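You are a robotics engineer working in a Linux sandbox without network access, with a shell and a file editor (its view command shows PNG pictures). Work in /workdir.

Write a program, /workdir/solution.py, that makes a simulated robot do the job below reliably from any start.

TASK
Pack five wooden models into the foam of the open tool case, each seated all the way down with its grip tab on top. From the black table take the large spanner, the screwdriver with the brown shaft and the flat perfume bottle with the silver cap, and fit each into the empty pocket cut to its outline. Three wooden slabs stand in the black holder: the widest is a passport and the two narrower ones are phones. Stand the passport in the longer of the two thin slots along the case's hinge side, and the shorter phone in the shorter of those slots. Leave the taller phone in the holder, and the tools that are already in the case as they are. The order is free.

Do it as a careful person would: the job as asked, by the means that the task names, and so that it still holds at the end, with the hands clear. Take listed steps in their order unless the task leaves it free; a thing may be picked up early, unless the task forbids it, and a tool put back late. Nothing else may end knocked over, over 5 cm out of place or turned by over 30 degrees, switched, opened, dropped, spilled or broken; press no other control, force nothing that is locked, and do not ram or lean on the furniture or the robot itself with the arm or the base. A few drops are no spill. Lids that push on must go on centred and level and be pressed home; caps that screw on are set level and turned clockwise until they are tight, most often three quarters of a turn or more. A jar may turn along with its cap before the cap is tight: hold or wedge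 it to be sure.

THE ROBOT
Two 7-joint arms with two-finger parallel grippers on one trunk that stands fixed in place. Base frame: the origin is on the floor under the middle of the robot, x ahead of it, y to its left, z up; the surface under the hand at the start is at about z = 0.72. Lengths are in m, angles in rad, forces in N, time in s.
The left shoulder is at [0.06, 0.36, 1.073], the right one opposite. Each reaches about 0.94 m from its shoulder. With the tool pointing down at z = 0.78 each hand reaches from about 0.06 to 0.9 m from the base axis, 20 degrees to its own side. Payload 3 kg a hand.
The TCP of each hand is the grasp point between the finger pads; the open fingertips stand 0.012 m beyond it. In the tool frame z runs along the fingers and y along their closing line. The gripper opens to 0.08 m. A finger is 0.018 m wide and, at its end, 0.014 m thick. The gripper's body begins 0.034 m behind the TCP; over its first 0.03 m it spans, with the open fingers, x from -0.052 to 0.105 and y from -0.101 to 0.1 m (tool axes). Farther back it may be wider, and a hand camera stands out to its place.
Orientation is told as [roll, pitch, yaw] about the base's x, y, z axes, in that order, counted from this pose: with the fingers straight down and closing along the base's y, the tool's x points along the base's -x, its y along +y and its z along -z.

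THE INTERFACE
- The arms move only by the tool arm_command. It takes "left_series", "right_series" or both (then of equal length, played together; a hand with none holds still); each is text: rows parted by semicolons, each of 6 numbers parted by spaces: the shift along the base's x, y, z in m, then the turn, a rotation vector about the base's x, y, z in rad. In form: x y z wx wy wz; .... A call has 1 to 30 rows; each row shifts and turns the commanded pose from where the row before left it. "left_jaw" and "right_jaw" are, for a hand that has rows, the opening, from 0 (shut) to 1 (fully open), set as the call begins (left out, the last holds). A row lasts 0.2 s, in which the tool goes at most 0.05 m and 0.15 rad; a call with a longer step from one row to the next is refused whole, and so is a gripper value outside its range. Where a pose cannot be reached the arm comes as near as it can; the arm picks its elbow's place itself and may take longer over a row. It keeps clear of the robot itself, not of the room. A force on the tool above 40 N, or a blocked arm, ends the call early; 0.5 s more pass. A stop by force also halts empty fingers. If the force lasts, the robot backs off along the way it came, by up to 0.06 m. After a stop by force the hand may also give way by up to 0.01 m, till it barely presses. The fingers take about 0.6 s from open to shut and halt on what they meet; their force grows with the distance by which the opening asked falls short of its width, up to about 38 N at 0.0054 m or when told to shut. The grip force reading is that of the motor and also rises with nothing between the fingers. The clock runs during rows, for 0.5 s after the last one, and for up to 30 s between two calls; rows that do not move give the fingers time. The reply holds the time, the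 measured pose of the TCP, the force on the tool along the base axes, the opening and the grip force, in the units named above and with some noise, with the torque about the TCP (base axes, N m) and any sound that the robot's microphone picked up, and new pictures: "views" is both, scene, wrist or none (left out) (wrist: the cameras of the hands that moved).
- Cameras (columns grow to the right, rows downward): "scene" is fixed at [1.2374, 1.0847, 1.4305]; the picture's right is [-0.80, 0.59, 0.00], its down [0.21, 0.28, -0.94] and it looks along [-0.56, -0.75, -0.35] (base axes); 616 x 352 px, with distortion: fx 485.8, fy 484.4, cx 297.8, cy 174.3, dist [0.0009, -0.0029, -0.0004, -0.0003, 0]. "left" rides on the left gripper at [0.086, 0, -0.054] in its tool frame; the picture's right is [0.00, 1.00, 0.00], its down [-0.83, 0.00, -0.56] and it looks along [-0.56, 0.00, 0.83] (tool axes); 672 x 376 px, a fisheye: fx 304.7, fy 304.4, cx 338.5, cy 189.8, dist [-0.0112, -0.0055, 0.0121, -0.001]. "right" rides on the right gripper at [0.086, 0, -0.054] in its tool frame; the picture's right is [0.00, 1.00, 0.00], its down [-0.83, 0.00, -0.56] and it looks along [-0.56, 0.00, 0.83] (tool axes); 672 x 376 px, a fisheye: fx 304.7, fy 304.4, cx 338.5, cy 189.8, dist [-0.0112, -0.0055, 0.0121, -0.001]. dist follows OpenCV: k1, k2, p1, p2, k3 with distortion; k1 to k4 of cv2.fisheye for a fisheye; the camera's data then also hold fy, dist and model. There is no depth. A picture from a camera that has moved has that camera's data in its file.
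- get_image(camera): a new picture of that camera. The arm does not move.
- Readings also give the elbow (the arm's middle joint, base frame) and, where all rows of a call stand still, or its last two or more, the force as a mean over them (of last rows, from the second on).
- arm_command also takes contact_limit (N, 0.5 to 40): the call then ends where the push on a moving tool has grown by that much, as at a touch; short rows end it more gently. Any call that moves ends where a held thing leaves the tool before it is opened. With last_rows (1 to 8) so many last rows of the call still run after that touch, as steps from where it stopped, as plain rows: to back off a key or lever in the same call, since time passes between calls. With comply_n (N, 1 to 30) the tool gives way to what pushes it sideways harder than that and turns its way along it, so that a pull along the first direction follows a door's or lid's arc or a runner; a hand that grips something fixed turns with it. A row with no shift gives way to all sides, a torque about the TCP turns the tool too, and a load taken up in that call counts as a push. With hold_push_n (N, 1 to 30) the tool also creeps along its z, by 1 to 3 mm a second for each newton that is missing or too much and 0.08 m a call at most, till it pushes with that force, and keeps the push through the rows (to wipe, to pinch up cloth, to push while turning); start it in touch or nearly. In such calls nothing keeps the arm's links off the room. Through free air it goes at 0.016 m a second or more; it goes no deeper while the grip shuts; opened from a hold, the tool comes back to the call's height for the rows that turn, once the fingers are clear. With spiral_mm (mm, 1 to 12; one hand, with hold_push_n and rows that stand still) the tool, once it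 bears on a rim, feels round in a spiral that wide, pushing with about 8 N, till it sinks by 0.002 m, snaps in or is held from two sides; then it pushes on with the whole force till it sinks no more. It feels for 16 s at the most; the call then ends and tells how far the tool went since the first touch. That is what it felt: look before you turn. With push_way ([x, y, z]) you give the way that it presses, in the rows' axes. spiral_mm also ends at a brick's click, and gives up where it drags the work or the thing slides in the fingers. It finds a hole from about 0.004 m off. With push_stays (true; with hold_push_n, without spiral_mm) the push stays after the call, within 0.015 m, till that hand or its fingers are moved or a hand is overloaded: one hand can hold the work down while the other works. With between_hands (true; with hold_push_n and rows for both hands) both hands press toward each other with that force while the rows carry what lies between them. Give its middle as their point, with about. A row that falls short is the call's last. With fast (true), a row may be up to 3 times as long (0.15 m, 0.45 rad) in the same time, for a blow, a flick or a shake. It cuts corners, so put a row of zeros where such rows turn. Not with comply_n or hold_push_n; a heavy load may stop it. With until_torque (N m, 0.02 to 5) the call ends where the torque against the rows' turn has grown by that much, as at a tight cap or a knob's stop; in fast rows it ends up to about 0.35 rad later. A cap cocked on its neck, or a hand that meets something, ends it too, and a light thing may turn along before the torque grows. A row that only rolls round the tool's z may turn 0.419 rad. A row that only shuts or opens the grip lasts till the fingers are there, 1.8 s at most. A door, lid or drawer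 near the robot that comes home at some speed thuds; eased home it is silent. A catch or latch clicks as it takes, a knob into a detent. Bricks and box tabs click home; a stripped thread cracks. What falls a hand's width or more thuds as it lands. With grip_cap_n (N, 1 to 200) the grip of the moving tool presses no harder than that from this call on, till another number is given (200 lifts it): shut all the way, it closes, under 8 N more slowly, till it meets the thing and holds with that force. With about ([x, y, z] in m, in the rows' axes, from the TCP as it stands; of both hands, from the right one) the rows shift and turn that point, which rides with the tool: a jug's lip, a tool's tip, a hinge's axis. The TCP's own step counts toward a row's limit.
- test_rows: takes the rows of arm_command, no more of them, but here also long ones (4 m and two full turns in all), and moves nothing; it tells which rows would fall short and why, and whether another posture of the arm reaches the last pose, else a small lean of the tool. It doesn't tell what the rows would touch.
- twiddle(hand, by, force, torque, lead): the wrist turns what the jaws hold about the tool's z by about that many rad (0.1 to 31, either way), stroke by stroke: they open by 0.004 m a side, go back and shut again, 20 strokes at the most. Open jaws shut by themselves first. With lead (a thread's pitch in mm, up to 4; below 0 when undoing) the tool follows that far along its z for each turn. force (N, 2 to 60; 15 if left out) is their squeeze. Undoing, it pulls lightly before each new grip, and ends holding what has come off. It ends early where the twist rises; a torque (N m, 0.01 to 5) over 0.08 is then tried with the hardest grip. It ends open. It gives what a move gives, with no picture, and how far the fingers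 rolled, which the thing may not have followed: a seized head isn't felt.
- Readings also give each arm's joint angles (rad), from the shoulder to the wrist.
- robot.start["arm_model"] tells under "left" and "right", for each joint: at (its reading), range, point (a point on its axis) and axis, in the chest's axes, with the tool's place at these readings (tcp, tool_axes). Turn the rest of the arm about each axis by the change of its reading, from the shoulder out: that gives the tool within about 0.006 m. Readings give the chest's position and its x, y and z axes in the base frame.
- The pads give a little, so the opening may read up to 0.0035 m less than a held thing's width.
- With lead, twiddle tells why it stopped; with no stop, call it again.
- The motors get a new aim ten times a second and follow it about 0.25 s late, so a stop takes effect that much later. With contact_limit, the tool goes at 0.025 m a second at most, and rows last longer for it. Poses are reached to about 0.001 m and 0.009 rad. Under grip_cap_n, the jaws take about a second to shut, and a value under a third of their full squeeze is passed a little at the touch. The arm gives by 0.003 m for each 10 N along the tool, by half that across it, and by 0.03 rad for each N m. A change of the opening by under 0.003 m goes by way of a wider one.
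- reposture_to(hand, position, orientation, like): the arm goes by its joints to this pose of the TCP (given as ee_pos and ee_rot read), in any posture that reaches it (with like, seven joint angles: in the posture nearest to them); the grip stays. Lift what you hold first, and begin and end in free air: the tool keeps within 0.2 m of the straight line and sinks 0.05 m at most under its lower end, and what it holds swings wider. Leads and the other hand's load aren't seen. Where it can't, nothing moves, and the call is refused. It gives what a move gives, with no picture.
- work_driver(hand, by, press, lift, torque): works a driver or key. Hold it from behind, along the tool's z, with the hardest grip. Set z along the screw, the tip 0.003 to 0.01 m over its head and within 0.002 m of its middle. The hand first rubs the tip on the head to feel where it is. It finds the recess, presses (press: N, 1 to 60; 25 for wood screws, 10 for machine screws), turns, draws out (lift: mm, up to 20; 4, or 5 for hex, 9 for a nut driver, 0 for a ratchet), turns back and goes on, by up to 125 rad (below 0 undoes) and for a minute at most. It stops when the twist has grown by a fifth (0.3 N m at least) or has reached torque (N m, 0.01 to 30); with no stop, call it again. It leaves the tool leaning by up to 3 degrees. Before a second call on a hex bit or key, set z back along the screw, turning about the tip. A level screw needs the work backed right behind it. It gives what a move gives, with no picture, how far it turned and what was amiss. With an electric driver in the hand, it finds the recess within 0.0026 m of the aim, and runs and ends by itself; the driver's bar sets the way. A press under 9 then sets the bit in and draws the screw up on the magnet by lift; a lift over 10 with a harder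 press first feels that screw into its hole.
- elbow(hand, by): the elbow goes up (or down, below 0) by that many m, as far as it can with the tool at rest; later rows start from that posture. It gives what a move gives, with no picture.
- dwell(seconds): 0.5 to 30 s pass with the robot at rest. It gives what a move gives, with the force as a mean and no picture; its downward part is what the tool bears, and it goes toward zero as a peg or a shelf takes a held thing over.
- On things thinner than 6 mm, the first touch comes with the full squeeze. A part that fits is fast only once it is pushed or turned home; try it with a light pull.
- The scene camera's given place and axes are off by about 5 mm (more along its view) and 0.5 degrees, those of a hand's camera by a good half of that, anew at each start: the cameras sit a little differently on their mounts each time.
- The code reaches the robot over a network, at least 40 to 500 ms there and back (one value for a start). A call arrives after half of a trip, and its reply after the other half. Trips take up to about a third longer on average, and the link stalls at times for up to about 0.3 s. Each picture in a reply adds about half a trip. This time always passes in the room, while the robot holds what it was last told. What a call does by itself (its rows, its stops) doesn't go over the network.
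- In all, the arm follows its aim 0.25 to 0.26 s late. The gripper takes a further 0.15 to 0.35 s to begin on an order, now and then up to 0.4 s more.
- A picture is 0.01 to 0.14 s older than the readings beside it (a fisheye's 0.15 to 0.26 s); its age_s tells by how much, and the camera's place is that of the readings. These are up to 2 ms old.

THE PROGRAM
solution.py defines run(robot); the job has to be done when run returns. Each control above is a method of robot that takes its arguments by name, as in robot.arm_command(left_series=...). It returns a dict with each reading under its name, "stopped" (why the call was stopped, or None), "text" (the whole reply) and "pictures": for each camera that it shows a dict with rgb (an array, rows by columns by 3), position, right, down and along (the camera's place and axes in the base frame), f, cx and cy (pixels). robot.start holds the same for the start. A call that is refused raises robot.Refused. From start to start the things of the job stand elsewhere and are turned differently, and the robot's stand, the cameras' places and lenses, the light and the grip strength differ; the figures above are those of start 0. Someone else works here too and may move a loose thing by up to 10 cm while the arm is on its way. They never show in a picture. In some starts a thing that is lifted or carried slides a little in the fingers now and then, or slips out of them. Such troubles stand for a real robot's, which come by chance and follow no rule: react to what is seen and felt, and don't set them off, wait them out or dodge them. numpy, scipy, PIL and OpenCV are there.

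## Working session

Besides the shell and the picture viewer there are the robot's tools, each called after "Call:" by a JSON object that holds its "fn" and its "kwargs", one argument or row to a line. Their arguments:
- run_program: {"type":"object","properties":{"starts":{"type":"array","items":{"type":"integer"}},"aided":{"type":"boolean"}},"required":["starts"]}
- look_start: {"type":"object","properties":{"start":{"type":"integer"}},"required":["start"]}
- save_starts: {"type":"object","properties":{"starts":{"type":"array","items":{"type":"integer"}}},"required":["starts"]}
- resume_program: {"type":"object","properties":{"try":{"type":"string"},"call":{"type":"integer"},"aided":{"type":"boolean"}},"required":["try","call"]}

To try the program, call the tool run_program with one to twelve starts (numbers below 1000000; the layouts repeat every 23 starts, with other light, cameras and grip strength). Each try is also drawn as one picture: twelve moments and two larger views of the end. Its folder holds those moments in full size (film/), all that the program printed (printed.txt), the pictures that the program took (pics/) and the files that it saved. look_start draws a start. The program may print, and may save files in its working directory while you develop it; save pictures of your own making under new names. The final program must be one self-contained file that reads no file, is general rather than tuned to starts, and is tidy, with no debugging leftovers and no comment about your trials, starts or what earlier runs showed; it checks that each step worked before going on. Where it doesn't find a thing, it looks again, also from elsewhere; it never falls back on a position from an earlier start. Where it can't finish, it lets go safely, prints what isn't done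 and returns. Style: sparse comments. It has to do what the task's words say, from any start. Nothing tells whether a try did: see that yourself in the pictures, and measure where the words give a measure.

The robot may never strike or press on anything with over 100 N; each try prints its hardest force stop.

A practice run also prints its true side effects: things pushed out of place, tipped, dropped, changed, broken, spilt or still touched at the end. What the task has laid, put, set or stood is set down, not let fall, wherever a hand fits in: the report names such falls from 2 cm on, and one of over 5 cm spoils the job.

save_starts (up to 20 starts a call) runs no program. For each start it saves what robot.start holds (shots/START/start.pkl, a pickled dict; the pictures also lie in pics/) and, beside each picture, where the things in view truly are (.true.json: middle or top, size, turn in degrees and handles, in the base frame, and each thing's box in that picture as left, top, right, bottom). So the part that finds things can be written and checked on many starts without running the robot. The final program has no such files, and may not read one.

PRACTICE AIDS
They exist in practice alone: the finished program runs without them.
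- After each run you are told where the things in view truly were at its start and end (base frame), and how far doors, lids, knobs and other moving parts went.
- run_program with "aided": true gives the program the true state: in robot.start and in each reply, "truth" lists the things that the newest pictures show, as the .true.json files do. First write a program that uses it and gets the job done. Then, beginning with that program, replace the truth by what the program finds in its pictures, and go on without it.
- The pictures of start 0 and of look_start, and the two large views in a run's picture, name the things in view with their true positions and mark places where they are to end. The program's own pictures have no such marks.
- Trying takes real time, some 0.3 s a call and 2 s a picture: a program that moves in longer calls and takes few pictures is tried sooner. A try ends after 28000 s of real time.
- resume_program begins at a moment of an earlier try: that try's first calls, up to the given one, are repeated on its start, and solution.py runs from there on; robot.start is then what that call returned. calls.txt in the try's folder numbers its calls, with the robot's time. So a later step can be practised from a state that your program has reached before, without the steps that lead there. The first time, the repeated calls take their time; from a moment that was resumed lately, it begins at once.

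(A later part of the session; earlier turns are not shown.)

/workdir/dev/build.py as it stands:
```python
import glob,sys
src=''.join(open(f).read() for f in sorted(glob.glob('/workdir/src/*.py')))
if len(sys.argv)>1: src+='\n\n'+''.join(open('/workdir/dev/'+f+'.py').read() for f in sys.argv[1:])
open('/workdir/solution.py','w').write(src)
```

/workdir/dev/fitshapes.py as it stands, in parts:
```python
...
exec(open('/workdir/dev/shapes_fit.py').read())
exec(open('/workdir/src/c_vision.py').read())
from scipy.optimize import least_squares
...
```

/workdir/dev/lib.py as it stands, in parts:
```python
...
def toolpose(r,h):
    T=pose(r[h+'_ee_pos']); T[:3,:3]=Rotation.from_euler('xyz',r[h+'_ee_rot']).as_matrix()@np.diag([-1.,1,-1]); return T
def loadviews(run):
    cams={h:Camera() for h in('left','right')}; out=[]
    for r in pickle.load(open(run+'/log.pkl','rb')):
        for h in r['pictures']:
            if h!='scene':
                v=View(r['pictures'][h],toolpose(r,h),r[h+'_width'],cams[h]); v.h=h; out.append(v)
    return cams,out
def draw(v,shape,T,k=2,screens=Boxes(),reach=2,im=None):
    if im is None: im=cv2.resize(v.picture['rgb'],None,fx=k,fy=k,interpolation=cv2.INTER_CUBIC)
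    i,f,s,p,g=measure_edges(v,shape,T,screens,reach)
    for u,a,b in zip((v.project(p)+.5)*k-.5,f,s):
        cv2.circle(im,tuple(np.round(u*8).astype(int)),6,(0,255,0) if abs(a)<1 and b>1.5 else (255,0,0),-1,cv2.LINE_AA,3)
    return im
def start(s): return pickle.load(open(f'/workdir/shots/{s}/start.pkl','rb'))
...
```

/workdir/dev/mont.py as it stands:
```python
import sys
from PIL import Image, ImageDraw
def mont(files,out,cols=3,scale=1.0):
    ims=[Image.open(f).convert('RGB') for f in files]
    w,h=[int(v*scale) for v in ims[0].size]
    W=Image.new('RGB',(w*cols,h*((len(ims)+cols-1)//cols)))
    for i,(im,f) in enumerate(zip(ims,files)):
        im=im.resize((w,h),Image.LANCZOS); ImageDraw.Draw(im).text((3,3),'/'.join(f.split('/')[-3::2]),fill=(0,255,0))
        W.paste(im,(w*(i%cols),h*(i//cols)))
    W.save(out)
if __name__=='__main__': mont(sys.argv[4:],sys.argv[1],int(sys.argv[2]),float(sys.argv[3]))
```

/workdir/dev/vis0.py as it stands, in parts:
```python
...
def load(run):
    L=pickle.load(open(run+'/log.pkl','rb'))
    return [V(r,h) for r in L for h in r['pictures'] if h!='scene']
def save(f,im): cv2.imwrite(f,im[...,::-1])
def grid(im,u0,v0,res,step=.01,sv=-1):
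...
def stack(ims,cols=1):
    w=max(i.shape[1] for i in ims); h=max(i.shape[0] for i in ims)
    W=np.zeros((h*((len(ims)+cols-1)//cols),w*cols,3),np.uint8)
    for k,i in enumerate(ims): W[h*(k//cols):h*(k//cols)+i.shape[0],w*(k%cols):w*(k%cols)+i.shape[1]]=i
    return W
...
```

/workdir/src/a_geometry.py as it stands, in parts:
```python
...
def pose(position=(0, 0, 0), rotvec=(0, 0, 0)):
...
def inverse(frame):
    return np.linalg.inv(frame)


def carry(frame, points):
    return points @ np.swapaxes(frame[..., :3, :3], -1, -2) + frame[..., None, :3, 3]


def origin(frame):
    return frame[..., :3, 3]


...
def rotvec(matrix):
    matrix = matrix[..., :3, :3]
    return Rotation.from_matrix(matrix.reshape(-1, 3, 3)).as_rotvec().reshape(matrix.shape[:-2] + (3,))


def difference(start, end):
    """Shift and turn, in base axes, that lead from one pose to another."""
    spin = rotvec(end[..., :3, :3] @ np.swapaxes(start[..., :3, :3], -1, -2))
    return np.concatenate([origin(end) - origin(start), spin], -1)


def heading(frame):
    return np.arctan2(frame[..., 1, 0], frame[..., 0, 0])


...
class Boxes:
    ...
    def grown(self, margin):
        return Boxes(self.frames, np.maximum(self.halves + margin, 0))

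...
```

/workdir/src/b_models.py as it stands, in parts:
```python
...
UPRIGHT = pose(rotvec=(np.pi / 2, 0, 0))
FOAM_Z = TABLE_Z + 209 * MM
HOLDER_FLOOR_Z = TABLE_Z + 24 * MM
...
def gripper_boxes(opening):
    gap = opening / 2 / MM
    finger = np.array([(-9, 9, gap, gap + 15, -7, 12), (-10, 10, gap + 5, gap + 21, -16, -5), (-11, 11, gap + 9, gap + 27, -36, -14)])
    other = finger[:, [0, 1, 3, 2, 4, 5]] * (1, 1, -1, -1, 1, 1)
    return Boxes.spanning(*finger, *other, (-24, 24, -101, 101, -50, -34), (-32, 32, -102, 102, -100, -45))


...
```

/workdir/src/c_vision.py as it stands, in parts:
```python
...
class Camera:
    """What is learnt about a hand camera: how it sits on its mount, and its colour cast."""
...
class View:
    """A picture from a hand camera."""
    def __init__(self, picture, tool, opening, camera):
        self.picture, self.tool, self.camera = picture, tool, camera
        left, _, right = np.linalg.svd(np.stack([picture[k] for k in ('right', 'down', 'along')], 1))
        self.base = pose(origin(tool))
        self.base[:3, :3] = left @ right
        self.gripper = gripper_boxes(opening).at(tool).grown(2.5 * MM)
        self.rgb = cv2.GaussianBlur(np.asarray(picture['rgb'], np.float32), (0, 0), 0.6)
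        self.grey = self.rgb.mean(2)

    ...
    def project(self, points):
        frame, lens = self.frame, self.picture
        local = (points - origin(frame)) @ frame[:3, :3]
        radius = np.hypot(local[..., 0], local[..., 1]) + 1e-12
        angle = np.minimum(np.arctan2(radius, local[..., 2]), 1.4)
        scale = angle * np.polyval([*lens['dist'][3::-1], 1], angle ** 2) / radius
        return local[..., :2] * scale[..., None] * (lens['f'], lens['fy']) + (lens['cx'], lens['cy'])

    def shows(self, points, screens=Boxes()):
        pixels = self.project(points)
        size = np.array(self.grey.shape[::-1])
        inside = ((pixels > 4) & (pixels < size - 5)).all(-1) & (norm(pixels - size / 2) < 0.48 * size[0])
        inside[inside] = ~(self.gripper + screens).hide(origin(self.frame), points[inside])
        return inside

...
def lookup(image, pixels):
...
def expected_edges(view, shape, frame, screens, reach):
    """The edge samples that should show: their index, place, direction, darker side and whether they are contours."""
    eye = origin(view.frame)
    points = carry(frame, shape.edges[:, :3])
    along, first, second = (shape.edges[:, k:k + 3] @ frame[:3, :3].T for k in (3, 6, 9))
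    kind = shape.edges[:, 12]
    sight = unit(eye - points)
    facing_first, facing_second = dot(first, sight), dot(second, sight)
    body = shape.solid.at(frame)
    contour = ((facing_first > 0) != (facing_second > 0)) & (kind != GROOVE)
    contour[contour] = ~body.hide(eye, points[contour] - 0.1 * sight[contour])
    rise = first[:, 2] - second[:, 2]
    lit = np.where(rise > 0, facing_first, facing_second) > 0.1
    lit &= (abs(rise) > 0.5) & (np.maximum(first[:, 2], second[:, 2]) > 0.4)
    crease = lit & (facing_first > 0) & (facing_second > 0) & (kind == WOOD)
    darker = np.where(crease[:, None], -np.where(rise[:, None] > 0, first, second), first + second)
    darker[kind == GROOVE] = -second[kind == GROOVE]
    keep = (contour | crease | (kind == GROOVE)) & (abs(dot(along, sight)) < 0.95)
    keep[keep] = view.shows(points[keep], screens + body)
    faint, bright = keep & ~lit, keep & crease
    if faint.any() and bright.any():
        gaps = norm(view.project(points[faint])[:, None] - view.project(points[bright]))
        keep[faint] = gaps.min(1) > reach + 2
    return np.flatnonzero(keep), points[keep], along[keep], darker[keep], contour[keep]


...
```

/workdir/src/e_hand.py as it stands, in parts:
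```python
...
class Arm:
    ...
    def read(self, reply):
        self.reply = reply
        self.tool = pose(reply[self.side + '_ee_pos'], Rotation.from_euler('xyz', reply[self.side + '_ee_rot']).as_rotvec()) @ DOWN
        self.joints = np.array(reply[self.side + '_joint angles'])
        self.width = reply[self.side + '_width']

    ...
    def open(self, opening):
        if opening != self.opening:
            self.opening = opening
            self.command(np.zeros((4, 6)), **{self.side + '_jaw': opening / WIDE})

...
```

```bash
cd /workdir && cat > dev/aid.py <<'EOF'
# ---- development logging
import pickle, time, traceback
NAMES={'large spanner':'large wooden spanner','screwdriver':'wooden screwdriver','perfume bottle':'wooden perfume bottle','passport':'wooden passport','short phone':'small wooden phone','tall phone':'large wooden phone'}
def show(T): return '(%.1f %.1f %.1f|%.1f %.1f %.1f)'%(*origin(T)*1e3,*Rotation.from_matrix(T[:3,:3]).as_euler('xyz')/DEG)
class Spy:
    def __init__(s,robot): s.r=robot; s.start=robot.start; s.Refused=robot.Refused; s.log=[robot.start]; s.n=0; s.last=robot.start; s.fits=[]
    def __getattr__(s,name):
        def call(**k):
            r=getattr(s.r,name)(**k); s.n+=1; s.last=r
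            if r.get('pictures'): s.log.append(r); r['call']=s.n
            if r.get('stopped') and 'contact_limit' not in k: print('   STOP',s.n,r['stopped'][:200])
            if 'sound' in r['text'].lower() or 'heard' in r['text'].lower(): print('   SOUND',s.n,[l for l in r['text'].split('\n') if 'sound' in l.lower() or 'heard' in l.lower()])
            if name!='arm_command': print('   call',s.n,name)
            return r
        return call
_refine=Job.refine
def refine(self,model,views,guess,slack=None,**o):
    f=_refine(self,model,views,guess,slack,**o); sp=self.left.robot
    t=[x for x in sp.last.get('truth',{'things':[]}) if isinstance(x,dict) and x.get('name')==NAMES[model.name]]
    c=carry(f.pose,np.array([[0,0,model.height/2]]))[0]
    tr='true-est %s yaw %s tilt %s'%(np.round((np.array(t[0]['centre'])-c)*1e3,1),t[0].get('yaw'),t[0].get('tilt')) if t and len(views)==1 else ''
    if len(views)==1 or f.match>.4: print('  fit',sp.n,model.name[-8:],len(views),show(f.pose),'m %.2f n %d'%(f.match,f.count),'moved',np.round(difference(guess,f.pose)*([1e3]*3+[1/DEG]*3),1),tr)
    sp.fits.append((model.name,[id(v.picture) for v in views],guess,f.pose))
    return f
Job.refine=refine
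_choose=Job.choose
def choose(self,m):
    p=_choose(self,m)
    print('PLAN',self.left.robot.n,m.name,'%s %s yaw %.0f tilt %.0f'%(p.arm.side,'ENDS' if p.width>.02 else 'side',(heading(p.hold[:,1:])/DEG-90)%360,np.arcsin(p.hold[2,0])/DEG),show(p.target),'t',self.left.robot.last['clock'])
    return p
Job.choose=choose
_cal=Job.calibrate
def calibrate(self,arm):
    _cal(self,arm); print('CAL',arm.side,show(arm.case),np.round(origin(inverse(Camera().mount)@arm.camera.mount)*1e3,1),np.round(rotvec(arm.camera.mount)*1e3,1),round(float(arm.camera.blue_gain),3))
Job.calibrate=calibrate
_open=Arm.open
def open_(self,o):
    _open(self,o)
    if o==0: print('   shut',self.robot.n,self.width,self.reply[self.side+'_finger_force'],self.reply[self.side+'_force'])
Arm.open=open_
_feel=Arm.feel
def feel(self,goal,step,force):
    r=_feel(self,goal,step,force); print('   feel',self.robot.n,r,np.round(difference(goal,self.tool)*([1e3]*3+[1/DEG]*3),1),self.reply[self.side+'_force']); return r
Arm.feel=feel
_run=run
def run(robot):
    spy=Spy(robot); t=time.process_time()
    try: _run(spy)
    except Exception: print(traceback.format_exc())
    print('calls',spy.n,'pictures',len(spy.log),'cpu',round(time.process_time()-t),'clock',spy.last['clock'])
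    ids={id(p):(k,h) for k,r in enumerate(spy.log) for h,p in r['pictures'].items()}
    pickle.dump(spy.log,open('log.pkl','wb')); pickle.dump([(n,[ids[i] for i in v],g,p) for n,v,g,p in spy.fits],open('fits.pkl','wb'))
EOF
python dev/build.py aid
```

```text
(no output)
```

Call:
{"fn": "run_program", "kwargs": {
  "starts": [0],
  "aided": true
}}

```text
start 0: the program ran to its end; ended at 528 s after 279 calls; force stops 0; side effects: none; picture: runs/006_start0/film.png
truly, at the start (base frame, m): large wooden spanner middle [0.441, 0.346, 0.738], turned -92.0 degrees; large spanner pocket top [0.788, -0.018, 0.912], turned 1.0 degrees; wooden screwdriver middle [0.318, 0.253, 0.746], turned -70.0 degrees; screwdriver pocket top [0.776, 0.055, 0.898], turned 180.0 degrees; wooden passport middle [0.408, -0.113, 0.817], turned -90.0 degrees; small wooden phone middle [0.408, -0.256, 0.818], turned -90.0 degrees; wooden perfume bottle middle [0.349, 0.058, 0.744], turned -73.0 degrees; perfume pocket top [0.706, -0.158, 0.904], turned -90.0 degrees; near stay link middle [0.592, -0.316, 1.077], turned to -0.0 degrees (shut 0.0, open 178.0); near stay arm middle [0.588, -0.194, 0.982], turned to -0.0 degrees (shut -4.0, open 175.0); near case latch middle [0.733, 0.176, 0.888], turned to 176.0 degrees (shut 0.0, open 176.0); large wooden phone middle [0.436, -0.256, 0.832], turned -90.0 degrees; slotted holder middle [0.42, -0.18, 0.759], turned -90.0 degrees
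truly, at the end (base frame, m): large wooden spanner middle [0.789, -0.017, 0.931], turned 0.0 degrees; large spanner pocket top [0.788, -0.018, 0.912], turned 1.0 degrees; wooden screwdriver middle [0.775, 0.055, 0.925], turned 180.0 degrees; screwdriver pocket top [0.776, 0.055, 0.898], turned 180.0 degrees; wooden passport middle [0.716, -0.23, 0.917], turned 0.0 degrees; small wooden phone middle [0.823, -0.228, 0.893], turned 0.0 degrees; wooden perfume bottle middle [0.706, -0.154, 0.928], turned 92.0 degrees; perfume pocket top [0.706, -0.158, 0.904], turned -90.0 degrees; near stay link middle [0.592, -0.316, 1.077], turned to -0.0 degrees (shut 0.0, open 178.0)
truly, parts that move: near stay link turns from 0 (shut) to 178 (open) degrees: -0 at the start, -0 to -0 on the way, -0 at the end; near stay arm turns from -4 (shut) to 175 (open) degrees: -0 at the start, -0 to -0 on the way, -0 at the end; near case latch turns from 0 (shut) to 176 (open) degrees: 176 at the start, 176 to 176 on the way, 176 at the end; tool case lid turns from 0 (shut) to 94 (open) degrees: 93.9 at the start, 93.9 to 93.9 on the way, 93.9 at the end; far case latch turns from 0 (shut) to 176 (open) degrees: 176 at the start, 176 to 176 on the way, 176 at the end; far stay link turns from 0 (shut) to 178 (open) degrees: -0 at the start, -0 to -0 on the way, -0 at the end; far stay arm turns from -4 (shut) to 175 (open) degrees: -0 at the start, -0 to -0 on the way, -0 at the end
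 1 (407.7 -114.6 742.6|-1.3 0.1 89.4) m 0.76 n 96 moved [-0.8 -0.1 -0.   0.  -0.6 -0.6] true-est [-1.   0.5  1. ] yaw -90.0 tilt 0
   feel 215 False [-0.7  0.9  0.6 -0.  -0.  -0.1] [0.2, 0.6, -0.2]
   shut 219 0.0064 37.4 [0.2, -0.5, 1.1]
  fit 220 rt phone 1 (407.0 -110.0 742.0|-0.8 -1.5 89.4) m 0.89 n 44 moved [-1.1  4.3 -0.5  1.6  0.4 -0.3] true-est [ 0.1 -3.   2.5] yaw -90.0 tilt 0
  fit 225 rt phone 1 (827.0 -224.9 952.1|-0.4 1.7 179.7) m 0.83 n 52 moved [ 3.3  1.7 -2.3  0.5 -1.7  0.2] true-est [ 1.3 -0.5  4.4] yaw 0.0 tilt 2
  fit 230 rt phone 1 (821.8 -228.0 934.1|-0.1 0.4 179.7) m 0.85 n 53 moved [ 0.6  0.5  0.   0.2 -0.2 -0.1] true-est [1.6 0.2 4.4] yaw 0.0 tilt 0
   feel 235 False [-0.5 -0.4 -1.  -0.2  0.1 -0. ] [0.4, 0.3, -1.2]
   feel 236 False [ 1.1  0.5  1.3  0.1 -0.1 -0. ] [0.0, 0.3, -1.2]
short phone touched False height -2.670576446504924
  fit 237 rt phone 1 (819.7 -225.6 816.0|-0.8 -1.1 179.8) m 0.98 n 44 moved [-2.4  1.2  1.5  0.6  1.2 -0. ] true-est [ 1.9 -0.4  2.6] yaw 0.0 tilt 0
  fit 240 rt phone 1 (821.5 -225.1 816.8|-1.1 -0.6 179.8) m 0.85 n 100 moved [ 0.9  2.7 -0.3  1.1  0.6  0. ] true-est [ 0.7 -1.5  1.7] yaw 0.0 tilt 0
PLAN 240 large spanner left side yaw 180 tilt 20 (-124.9 58.4 -17.0|0.0 0.0 0.6) t 455.4
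   call 244 reposture_to
  fit 247  spanner 1 (448.7 346.4 719.8|-0.1 0.2 -89.2) m 0.94 n 316 moved [ 7.9  0.  -0.6 -0.3  0.   2.6] true-est [ 0.3 -0.3 -0.3] yaw -89.0 tilt 0
   feel 252 False [-0.4 -1.5  0.3  0.1 -0.6  0.1] [-0.3, 0.5, 0.3]
   shut 256 0.0067 38.2 [-0.1, 0.7, 0.0]
  fit 257  spanner 1 (448.1 346.7 720.3|-0.2 0.5 -89.1) m 0.94 n 113 moved [-0.2  0.8  1.2  0.3  0.1  0. ] true-est [-0.2 -0.5  0.2] yaw -89.0 tilt 0
  fit 263  spanner 1 (785.8 -17.7 949.6|-0.1 0.9 1.0) m 0.93 n 119 moved [-0.5  0.1 -4.4  0.1  1.   0.2] true-est [ 0.9 -0.3 -0.1] yaw 1.0 tilt 0
  fit 268  spanner 1 (788.3 -18.6 934.7|-0.4 -0.1 0.4) m 0.92 n 119 moved [ 0.  -0.   0.1 -0.2 -0.  -0.1] true-est [ 0.7 -0.5 -1.2] yaw 0.0 tilt 1
   feel 273 False [ 0.2  0.2 -0.  -0.1 -0.1  0.3] [-0.7, -0.4, -0.4]
   feel 274 True [ 0.2  0.3  6.4 -0.1  0.2 -0.2] [0.1, 0.1, 0.1]
large spanner touched True height 2.3787811084801103
  fit 275  spanner 1 (788.8 -17.2 913.1|-0.1 0.6 0.5) m 0.94 n 109 moved [-0.2 -0.  -0.1 -0.   0.4  0. ] true-est [ 0.   0.2 -0.6] yaw 0.0 tilt 0
  fit 278  spanner 1 (788.8 -17.2 912.1|-0.1 -0.1 0.5) m 0.98 n 238 moved [ 0.8  1.2  0.9 -0.1 -0.1 -0.1] true-est [0.2 0.2 0.4] yaw 0.0 tilt 0
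calls 279 pictures 57 cpu 76 clock 528.0
```

```bash
cd /workdir; cut -c1-175 runs/006_start0/printed.txt | head -100
```

```text
CAL right (912.6 -77.4 928.2|0.0 0.0 -0.2) [-1.2  3.2  3.7] [-4.3  0.   1. ] 1.156
CAL left (912.6 -76.6 928.0|0.0 0.0 -0.0) [-2.5 -1.3 -4.5] [-2.9  1.8 -0.2] 1.061
  fit 35 ll phone 6 (407.0 -97.0 743.9|1.0 -0.0 90.7) m 0.67 n 661 moved [-3.4 13.6 -0.1  0.   1.   0.7] 
  fit 35 ll phone 6 (436.8 -256.5 744.0|-0.4 0.2 90.2) m 0.74 n 531 moved [ 2.4 -1.9 -0.  -0.2 -0.4  0.2] 
  fit 35 ll phone 6 (406.9 -252.0 744.0|1.1 -0.1 89.8) m 0.61 n 623 moved [-3.5 -9.3 -0.   0.1  1.1 -0.2] 
  fit 35 ll phone 6 (436.5 -237.7 744.0|-0.3 0.0 90.3) m 0.55 n 532 moved [ 2.1 -3.   0.   0.  -0.3 -5.7] 
  fit 35 ll phone 6 (404.2 -118.6 743.9|2.2 -0.1 91.1) m 0.57 n 668 moved [-6.2 12.1 -0.1  0.1  2.2  1.1] 
  fit 35 passport 6 (407.0 -112.2 743.8|0.5 0.1 89.9) m 0.77 n 792 moved [-3.4  2.5 -0.2 -0.1  0.5 -0.1] 
  fit 35 passport 6 (406.9 -258.9 744.0|0.5 0.0 89.2) m 0.56 n 684 moved [-3.5 -0.2  0.  -0.   0.5 -0.8] 
  fit 35 passport 6 (406.8 -95.5 744.0|0.6 -0.0 89.9) m 0.60 n 766 moved [-3.6 -0.9  0.   0.   0.6 -0.1] 
  fit 35 passport 6 (406.1 -127.8 744.0|1.0 -0.1 90.0) m 0.66 n 801 moved [-4.3  6.9 -0.   0.1  1.   0. ] 
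  fit 35 passport 6 (403.7 -244.2 744.0|2.1 -0.0 90.2) m 0.52 n 618 moved [-6.7 -5.6 -0.   0.   2.1  0.2] 
  fit 35 rt phone 6 (407.6 -256.4 744.0|0.0 0.1 89.7) m 0.78 n 460 moved [-2.8 -1.7 -0.  -0.1  0.  -0.3] 
  fit 35 rt phone 6 (407.5 -238.0 744.0|0.1 -0.0 87.8) m 0.65 n 437 moved [-2.9 -3.3  0.   0.   0.1  3.8] 
  fit 35 rt phone 6 (407.2 -275.6 744.0|0.1 0.0 90.1) m 0.62 n 493 moved [-3.2 -0.9 -0.  -0.   0.1  0.1] 
  fit 35 rt phone 6 (407.1 -275.7 744.0|0.1 0.1 90.2) m 0.63 n 500 moved [ 0.7 18.9 -0.  -0.1  0.1  0.2] 
  fit 35 rt phone 6 (407.8 -220.8 744.0|0.2 0.0 88.1) m 0.49 n 426 moved [-2.6 -6.2  0.   0.   0.2  4.1] 
  fit 35  spanner 6 (440.7 346.3 720.0|-0.1 0.0 -92.0) m 0.96 n 1555 moved [ 2.2 -3.  -0.   0.   0.1 -2. ] 
  fit 35  spanner 6 (440.6 342.7 720.1|0.1 0.1 88.0) m 0.71 n 1570 moved [-1.8 -2.6  0.1 -0.1  0.1 -2. ] 
  fit 35  spanner 6 (440.6 342.7 720.1|0.1 0.1 88.0) m 0.71 n 1570 moved [ -1.8 -22.6   0.1  -0.1   0.1  -2. ] 
  fit 35  spanner 6 (440.7 346.3 720.0|-0.1 0.0 -92.0) m 0.96 n 1555 moved [  2.2 -23.   -0.    0.    0.1  -2. ] 
  fit 35  spanner 6 (440.7 346.3 720.0|-0.1 0.0 -92.0) m 0.96 n 1555 moved [ 2.2 17.  -0.   0.   0.1 -2. ] 
  fit 35 ewdriver 6 (317.8 252.7 720.3|-0.1 0.1 -69.5) m 0.94 n 1212 moved [ 3.4 -4.6  0.3  0.1  0.2  2.5] 
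  fit 35 ewdriver 6 (306.2 284.8 720.2|-0.0 0.0 -68.8) m 0.46 n 1160 moved [-4.2  7.5  0.2  0.   0.1  3.2] 
  fit 35 ewdriver 6 (317.8 252.7 720.3|-0.1 0.2 -69.5) m 0.95 n 1212 moved [-4.6 15.4  0.3  0.1  0.2  2.5] 
  fit 35 e bottle 6 (349.0 58.4 720.6|-0.1 0.1 -91.7) m 0.94 n 992 moved [ 2.6 -2.9  0.6  0.1  0.1 -1.7] 
  fit 35 e bottle 6 (349.7 80.1 720.6|0.1 -0.0 88.5) m 0.70 n 977 moved [ 3.3  2.8  0.6  0.   0.1 -1.5] 
  fit 35 e bottle 6 (329.0 58.9 720.5|0.1 0.0 -91.1) m 0.46 n 915 moved [ 2.6 -2.5  0.5  0.  -0.1 -1.1] 
  fit 35 e bottle 6 (333.2 80.5 720.5|-0.1 0.0 88.6) m 0.44 n 888 moved [ 6.8  3.2  0.5 -0.  -0.1 -7.4] 
PLAN 35 perfume bottle right side yaw 180 tilt 15 (-205.8 -77.1 -25.0|0.0 0.0 -90.0) t 87.5
   call 38 reposture_to
  fit 41 e bottle 1 (349.0 58.3 720.5|-0.1 -0.0 -91.6) m 0.88 n 177 moved [-0.  -0.1 -0.1 -0.1  0.   0.1] true-est [-0.  -0.3 -0.5] yaw -73.0 tilt 90
   feel 46 False [-0.4  1.5  0.4 -0.4 -0.1  0.4] [0.5, 0.2, -0.5]
   shut 50 0.0066 38.3 [0.3, -1.2, 0.0]
  fit 51 e bottle 1 (348.2 57.9 720.2|-0.2 -0.6 -91.6) m 0.89 n 158 moved [-0.1  0.8 -0.3 -0.4  0.1  0. ] true-est [-0.3 -0.2 -0.2] yaw 13.0 tilt 90
  fit 56 e bottle 1 (705.8 -154.3 946.8|0.2 2.3 -90.4) m 0.84 n 148 moved [ 0.1  1.6 -5.6  2.2 -0.1 -0. ] true-est [0.3 0.2 0.2] yaw 86.0 tilt 93
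  fit 61 e bottle 1 (705.8 -154.5 934.1|0.1 0.5 -89.9) m 0.86 n 148 moved [-0.   0.1 -0.   0.2 -0.1  0. ] true-est [ 0.2 -0.3 -0.1] yaw 85.0 tilt 91
   feel 66 False [-0.4 -0.7 -0.2 -0.  -0.1  0.1] [-0.8, -0.6, -1.4]
   feel 67 True [-0.  -0.1  5.6 -0.3  0.   0.2] [0.6, -1.1, 0.0]
perfume bottle touched True height 1.5880007108501903
  fit 68 e bottle 1 (706.3 -154.0 905.2|-0.0 0.8 -90.1) m 0.95 n 92 moved [0.  0.3 0.4 1.  0.  0. ] true-est [-0.3 -0.6 -0.1] yaw 87.0 tilt 91
  fit 71 e bottle 1 (706.1 -154.4 904.6|-0.0 -0.2 -90.1) m 0.94 n 108 moved [-0.2 -0.4  1.6 -0.2  0.   0.1] true-est [-0.1  0.4 -0.6] yaw 92.0 tilt 90
PLAN 71 passport right side yaw 0 tilt 5 (-198.2 -151.5 -86.0|0.0 0.0 180.0) t 170.6
  fit 74 passport 1 (406.7 -113.8 743.8|0.5 0.2 89.8) m 0.85 n 87 moved [-0.3 -1.6 -0.  -0.1 -0.1 -0. ] true-est [ 0.7  0.5 -0.3] yaw -90.0 tilt 0
   feel 79 False [ 0.  -1.  -0.3 -0.3  0.2 -0.3] [-0.7, -0.5, -0.3]
   shut 83 0.0066 38.3 [0.4, 1.2, -0.7]
  fit 84 passport 1 (407.4 -107.8 742.5|0.3 -1.9 89.8) m 0.94 n 52 moved [ 0.7  5.3 -1.4  1.7 -0.4 -0. ] true-est [ 0.2 -2.8  2. ] yaw -90.0 tilt 0
  fit 89 passport 1 (718.7 -228.4 947.3|-0.3 1.6 180.0) m 0.90 n 61 moved [ 3.8  0.9 -6.9  0.4 -1.5 -0. ] true-est [ 0.4 -0.2  2.2] yaw 0.0 tilt 2
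  fit 94 passport 1 (714.8 -228.3 932.9|-0.3 0.2 179.5) m 0.97 n 62 moved [ 0.1  0.1 -1.   0.  -0.2 -0. ] true-est [ 0.5 -0.4  3.6] yaw 0.0 tilt 0
   feel 99 False [-1.1 -1.2 -0.1  0.2  0.1  0.3] [0.1, 0.2, -1.0]
   feel 100 True [ 0.7  0.5  2.4 -0.   0.1  0. ] [-1.0, 0.3, 0.3]
passport touched True height -1.6493257870699995
  fit 101 passport 1 (711.1 -228.2 841.8|0.1 -1.6 179.6) m 0.89 n 53 moved [-3.4 -0.1  1.5 -0.1  1.5 -0.1] true-est [ 2.8 -0.9  1.7] yaw 0.0 tilt 1
  fit 104 passport 1 (715.5 -227.0 841.2|-1.2 0.2 179.7) m 0.76 n 123 moved [ 1.6  1.4 -0.7  1.2 -0.2 -0. ] true-est [ 0.8 -1.4  2.3] yaw 0.0 tilt 0
PLAN 104 short phone left ENDS yaw 270 tilt -20 (-505.6 -38.2 -184.3|0.5 0.2 90.1) t 222.9
   call 108 reposture_to
  fit 111 rt phone 1 (412.7 -256.5 743.7|-2.2 0.1 90.1) m 0.78 n 144 moved [ 5.1 -0.1 -0.2  0.1 -2.3  0.4] true-est [-1.7  0.4 -0.2] yaw -90.0 tilt 0
   feel 116 False [ 0.3  0.  -1.1  0.1  0.1 -0. ] [-0.3, 0.5, -0.7]
   shut 118 0.0413 37.8 [-0.7, 0.4, 0.4]
  fit 119 rt phone 1 (413.1 -256.6 743.9|-1.7 0.0 89.9) m 0.77 n 103 moved [ 0.8  0.3  0.1 -0.   0.4 -0.5] true-est [-2.9 -0.5  0.6] yaw -90.0 tilt 0
   STOP 122 stopped in row 9 (left hand): the held thing left the tool; the commanded pose is now the measured one
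stopped in row 9 (left hand): the held thing left the tool; the commanded pose is now the measured one
PLAN 122 screwdriver left side yaw 0 tilt 35 (-137.0 131.3 -31.0|0.0 0.0 180.0) t 260.9
  fit 126 ewdriver 1 (318.0 253.0 720.2|-0.1 0.2 -69.5) m 0.66 n 145 moved [ 0.2  0.2 -0.1 -0.  -0.   0. ] true-est [-0.1  0.1 -0.7] yaw -70.0 tilt 0
   feel 131 False [ 1.2  0.1  1.5 -0.2  0.2  0. ] [0.0, 0.5, 0.7]
   shut 135 0.0068 38.1 [-0.5, 0.0, 0.9]
  fit 136 ewdriver 1 (318.0 254.5 715.8|-0.2 3.2 -69.6) m 0.56 n 48 moved [-0.2  1.3 -4.6  3.   1.  -0. ] true-est [-0.6 -0.2  4.7] yaw -70.0 tilt 0
  fit 141 ewdriver 1 (776.9 56.2 953.1|0.4 1.8 -179.9) m 0.58 n 48 moved [ 1.5 -0.  -2.3  0.  -1.7  0.1] true-est [-0.   0.7  5.5] yaw 180.0 tilt 2
  fit 146 ewdriver 1 (776.4 54.2 930.1|-0.5 1.4 -179.9) m 0.69 n 49 moved [ 0.8  0.6 -4.   0.2 -1.2  0. ] true-est [0.2 0.1 9.4] yaw 180.0 tilt 3
   feel 151 False [ 0.2  0.4 -0.7 -0.1  0.2 -0.3] [-0.4, 0.1, -0.8]
   feel 152 True [ 0.5  0.1  4.7  0.  -0.1 -0.3] [0.3, -0.5, 0.6]
screwdriver touched True height 0.6644739745347295
  fit 153 ewdriver 1 (776.8 55.2 896.7|-0.1 0.5 179.7) m 0.54 n 50 moved [ 0.3  0.2 -1.2  0.  -0.5 -0. ] true-est [-0.5 -0.1  9.8] yaw 180.0 tilt 4
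  fit 156 ewdriver 1 (775.2 54.6 898.5|-0.2 1.0 179.7) m 0.60 n 95 moved [-0.6 -0.1  1.2  0.2 -1.1 -0.3] true-est [0.2 0.5 0. ] yaw 180.0 tilt 0
PLAN 156 large spanner left side yaw 180 tilt 20 (-124.9 58.4 -17.0|0.0 0.0 0.6) t 314.1
  fit 159  spanner 1 (440.9 346.3 719.8|-0.1 0.0 -92.0) m 0.95 n 288 moved [ 0.2  0.  -0.2  0.  -0.   0. ] true-est [ 0.1 -0.3 -0.3] yaw -92.0 tilt 0
   feel 164 False [ 0.1 -0.8 -1.1 -0.1  0.3 -0. ] [-0.7, -0.9, 0.7]
   shut 168 0.0065 37.8 [-1.0, 0.0, 0.1]
  fit 169  spanner 1 (440.7 346.3 720.5|-0.1 0.4 -91.9) m 0.91 n 114 moved [-0.1  0.   0.1  0.5 -0.1  0.1] true-est [ 0.2 -0.2  0. ] yaw -92.0 tilt 0
   STOP 172 stopped in row 8 (left hand): the held thing left the tool; the commanded pose is now the measured one
stopped in row 8 (left hand): the held thing left the tool; the commanded pose is now the measured one
PLAN 172 short phone left ENDS yaw 270 tilt -20 (-505.6 -38.2 -184.3|0.5 0.2 90.1) t 342.2
  fit 176 rt phone 1 (411.6 -254.5 743.7|-2.0 -0.0 89.7) m 0.82 n 143 moved [-1.5  2.  -0.2  0.  -0.4 -0.2] true-est [-3.  -0.4 -0.2] yaw -90.0 tilt 0
   feel 181 False [ 0.6  0.  -1.   0.2  0.  -0. ] [-0.7, -0.3, 0.3]
   shut 185 0.0411 38.5 [0.3, 0.4, -0.2]
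  fit 186 rt phone 1 (410.8 -254.9 743.4|-1.3 0.2 89.6) m 0.81 n 113 moved [-0.4 -1.  -0.8 -0.5  0.7 -0.3] true-est [-3.1 -0.4  0.2] yaw -90.0 tilt 0
  fit 191 rt phone 1 (404.5 -115.2 820.6|1.9 0.2 90.2) m 0.85 n 182 moved [-2.8  0.6 -0.4  0.3  1.6  0.2] true-est [-2.  -0.1  1. ] yaw -90.0 tilt 2
  fit 196 rt phone 1 (406.6 -116.5 800.4|0.5 0.5 90.1) m 0.91 n 182 moved [-0.1 -0.2 -0.  -0.1 -0.1  0.1] true-est [-2.2 -0.2  1.1] yaw -90.0 tilt 0
   feel 201 False [ 0.2 -0.2 -0.7  0.1 -0.3  0.1] [-0.4, -0.2, -0.5]
   feel 202 True [-0.3  0.9  3.3 -0.2 -0.  -0.4] [-0.2, 1.1, 0.4]
short phone touched True height -0.6504006469036927
  fit 203 rt phone 1 (407.0 -114.2 743.6|0.0 0.3 89.2) m 0.93 n 112 moved [ 0.7  0.3  0.2  0.1 -0.4 -0.5] true-est [-2.  -0.1  0.9] yaw -90.0 tilt 0
  fit 206 rt phone 1 (408.4 -114.5 742.6|-0.7 0.1 89.9) m 0.80 n 145 moved [ 1.9  0.3 -1.5  0.1 -1.2 -0.1] true-est [-2.6  0.4  0.9] yaw -90.0 tilt 0
PLAN 206 short phone right side yaw 0 tilt 10 (-91.9 -150.9 -111.0|0.0 0.0 180.0) t 396.1
  fit 210 rt phone 1 (407.7 -114.6 742.6|-1.3 0.1 89.4) m 0.76 n 96 moved [-0.8 -0.1 -0.   0.  -0.6 -0.6] true-est [-1.   0.5  1. ] yaw -90.0 tilt 0
   feel 215 False [-0.7  0.9  0.6 -0.  -0.  -0.1] [0.2, 0.6, -0.2]
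   shut 219 0.0064 37.4 [0.2, -0.5, 1.1]
  fit 220 rt phone 1 (407.0 -110.0 742.0|-0.8 -1.5 89.4) m 0.89 n 44 moved [-1.1  4.3 -0.5  1.6  0.4 -0.3] true-est [ 0.1 -3.   2.5] yaw -90.0 tilt 0
  fit 225 rt phone 1 (827.0 -224.9 952.1|-0.4 1.7 179.7) m 0.83 n 52 moved [ 3.3  1.7 -2.3  0.5 -1.7  0.2] true-est [ 1.3 -0.5  4.4] yaw 0.0 tilt 2
  fit 230 rt phone 1 (821.8 -228.0 934.1|-0.1 0.4 179.7) m 0.85 n 53 moved [ 0.6  0.5  0.   0.2 -0.2 -0.1] true-est [1.6 0.2 4.4] yaw 0.0 tilt 0
```

View /workdir/runs/006_start0/film.png

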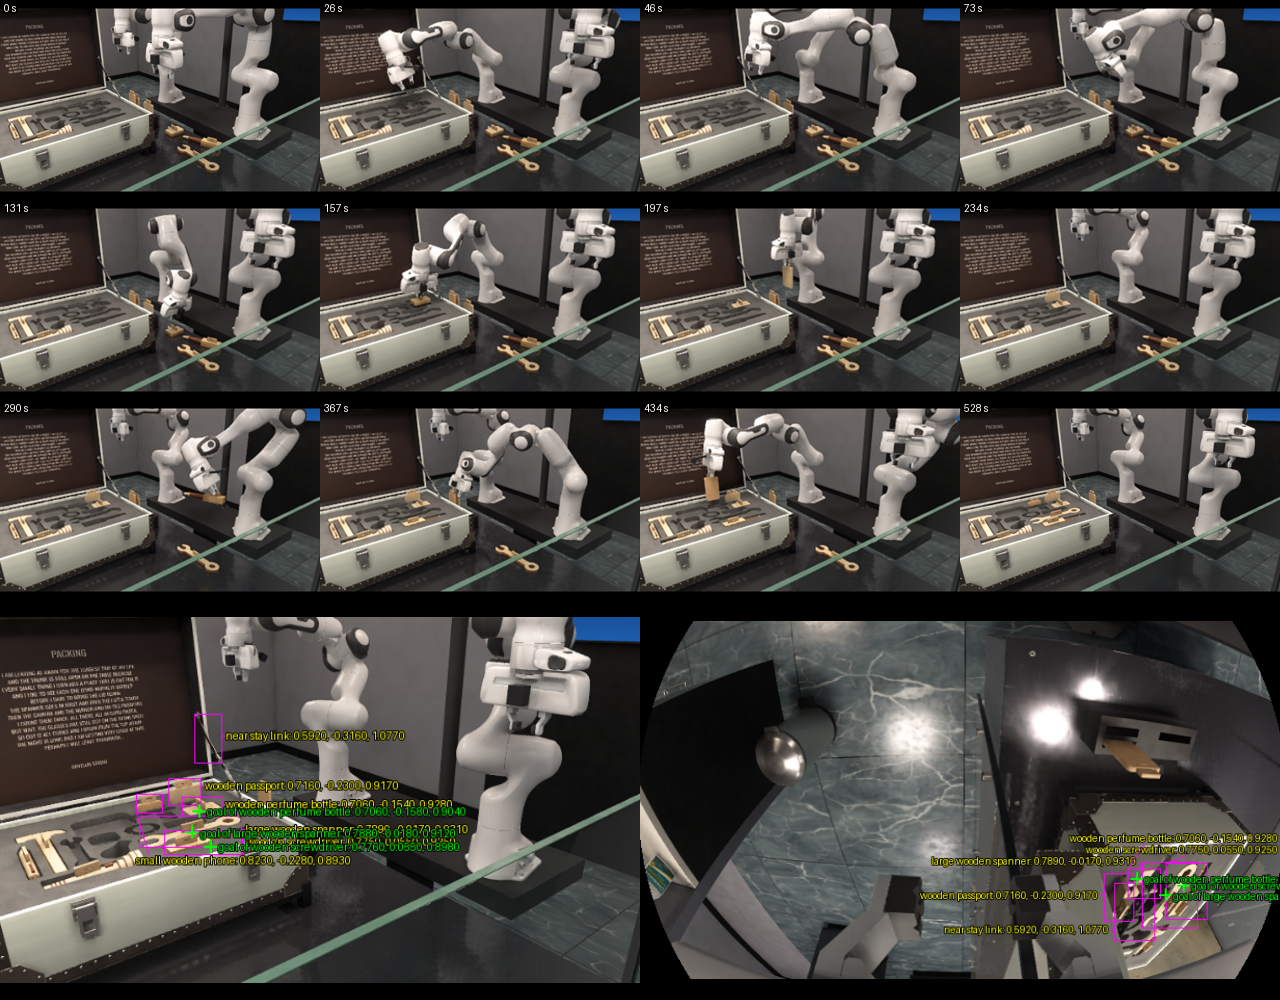

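```bash
cd /workdir && sed -n '118,125p;169,175p' runs/006_start0/calls.txt | cut -c1-220; cat >> dev/lib.py <<'EOF'
def models():
    class R: pass
    r=R(); r.start=start(0); return {m.name:m for m in Job(r).models}
def loadrun(run):
    import re
    run=glob.glob(f'/workdir/runs/{run}*')[0]
    L=pickle.load(open(run+'/log.pkl','rb')); F=pickle.load(open(run+'/fits.pkl','rb'))
    cams={h:Camera() for h in('left','right')}; cases={}
    for l in open(run+'/printed.txt'):
        m=re.match(r'CAL (\w+) \((.*)\|(.*)\) \[(.*)\] \[(.*)\] (.*)',l)
        if m:
            v=[np.array(x.split(),float) for x in m.groups()[1:]]; c=cams[m[1]]; c.mount=c.mount@pose(v[2]*MM,v[3]*MM); c.blue_gain=v[4][0]; cases[m[1]]=pose(v[0]*MM,v[1]*DEG)
    V={}
    for k,r in enumerate(L):
        for h in r['pictures']:
            if h!='scene': v=V[k,h]=View(r['pictures'][h],toolpose(r,h),r[h+'_width'],cams[h]); v.h=h; v.call=r.get('call',0); v.reply=r
    return cams,cases,V,[(n,[V[i] for i in ids],g,p) for n,ids,g,p in F]
def crop(v,shape,T,k=2,w=500,h=376,**o):
    im=np.pad(draw(v,shape,T,k,**o),((h,h),(w,w),(0,0))); p=v.project(carry(T,shape.edges[:,:3])); p=p[v.shows(carry(T,shape.edges[:,:3]))]
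    u=((p.min(0)+p.max(0))/2*k).astype(int)+(w,h); im=np.ascontiguousarray(im[u[1]-h//2:u[1]+h//2,u[0]-w//2:u[0]+w//2]); cv2.putText(im,str(getattr(v,'call','')),(4,16),0,.6,(255,255,0)); return im
EOF
cd dev; cat > t13.py <<'EOF'
from lib import *
cams,cases,V,F=loadrun(sys.argv[1]); M=models(); ims=[]
for c in map(int,sys.argv[2:]):
    for n,vs,g,p in F:
        if len(vs)==1 and vs[0].call==c: ims.append(crop(vs[0],M[n],p,2,500,600)); break
save('../pics/m.png',stack(ims,4))
EOF
python t13.py 006 126 141 156 56 89 111 191 225
```

```text
118 255.7 s arm_command
119 256.9 s arm_command
120 258.0 s arm_command
121 258.8 s arm_command
122 260.9 s arm_command
123 267.2 s arm_command
124 269.0 s arm_command
125 272.3 s arm_command
169 338.1 s arm_command
170 339.4 s arm_command
171 340.1 s arm_command
172 342.2 s arm_command
173 348.6 s arm_command
174 350.4 s arm_command
175 355.7 s arm_command
```

View /workdir/pics/m.png

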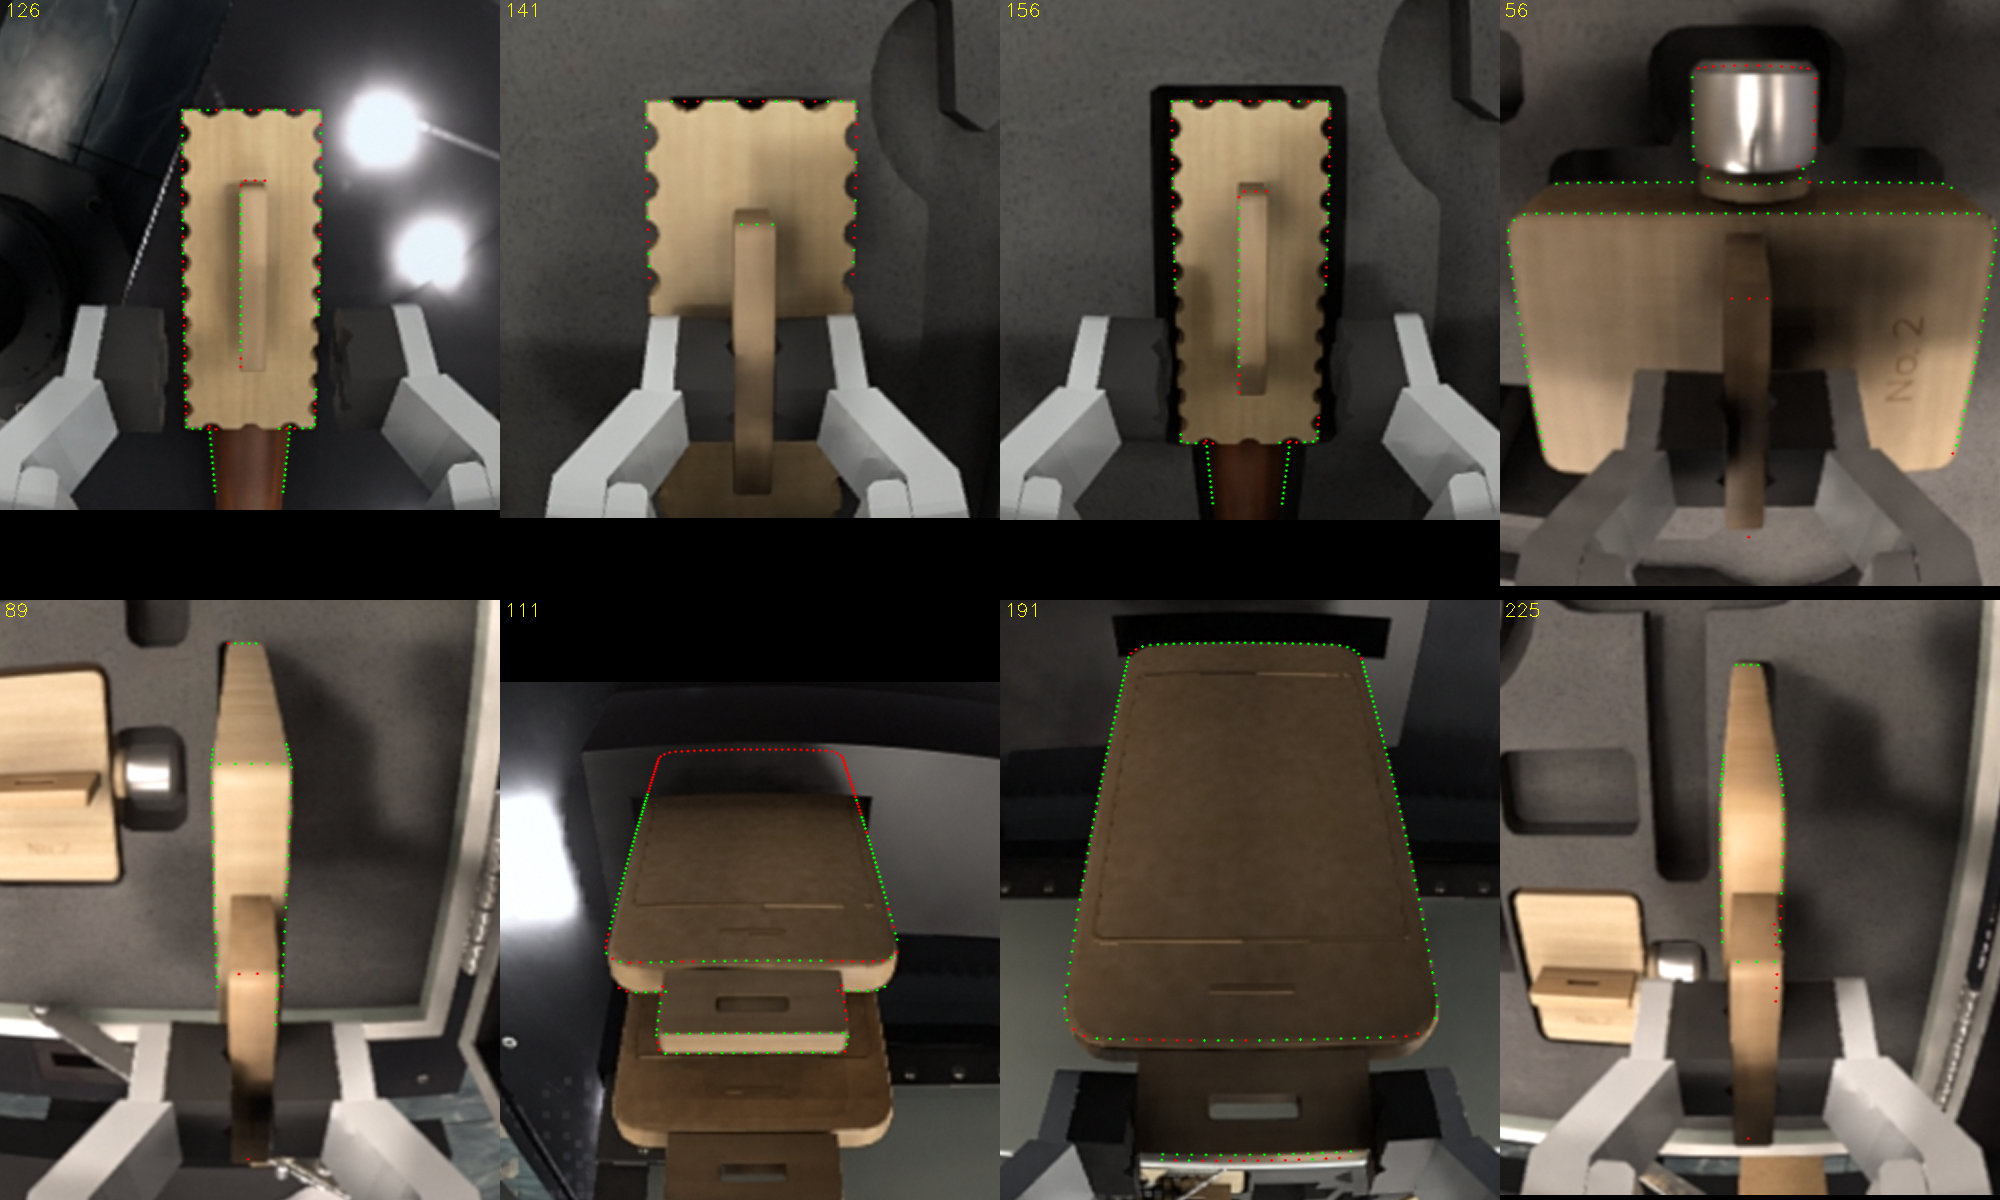

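```bash
cd /workdir && python - <<'EOF'
s=open('src/c_vision.py').read()
s=s.replace("(abs(dot(along, sight)) < 0.95)","(abs(dot(along, sight)) < 0.99)")
s=s.replace("gripper_boxes(opening).at(tool).grown(2.5 * MM)","gripper_boxes(opening + 3 * MM).at(tool).grown(2 * MM)")
open('src/c_vision.py','w').write(s)
s=open('src/b_models.py').read()
s=s.replace("FOAM_Z = TABLE_Z + 209 * MM","FOAM_Z = TABLE_Z + 208 * MM")
open('src/b_models.py','w').write(s)
EOF
cd dev; cat > t14.py <<'EOF'
from lib import *
from vis0 import grid
cams,cases,V,F=loadrun('006'); M=models(); ims=[]
def rect(v,T,z,x0,x1,hy,res=.0001):
    xs=np.arange(x0,x1,res); ys=np.arange(hy,-hy,-res); P=np.stack(np.broadcast_arrays(xs[None],ys[:,None],z),-1)
    return grid(lookup(v.picture['rgb'],v.project(carry(T,P))),x0,hy,res,.005)
for n,vs,g,p in F:
    if len(vs)==1 and vs[0].call in(126,156): ims.append(rect(vs[0],p,.031,-.115,.0,.026))
save('../pics/m.png',stack(ims,1))
EOF
python t14.py; python mont.py ../pics/m2.png 2 1 ../runs/006_start0/pics/{041,051,071,104}_right.png 2>&1 | tail -1; ls ../runs/006_start0/pics | grep png | tr '\n' ' '
```

```text
FileNotFoundError: [Errno 2] No such file or directory: '../runs/006_start0/pics/041_right.png'
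000_left.png 000_right.png 000_scene.png 004_right.png 006_right.png 009_right.png 011_right.png 015_right.png 017_right.png 020_right.png 025_left.png 027_left.png 030_left.png 033_left.png 037_left.png 040_left.png 042_left.png 045_left.png 048_left.png 056_right.png 067_right.png 073_right.png 079_right.png 086_right.png 090_right.png 094_right.png 105_right.png 111_right.png 116_right.png 124_right.png 128_right.png 136_left.png 145_left.png 153_left.png 164_left.png 170_left.png 175_left.png 183_left.png 186_left.png 190_left.png 200_left.png 208_left.png 219_left.png 224_left.png 229_left.png 237_left.png 240_left.png 245_right.png 255_right.png 260_right.png 266_right.png 273_right.png 276_right.png 284_left.png 294_left.png 301_left.png 306_left.png 314_left.png 317_left.png 
```

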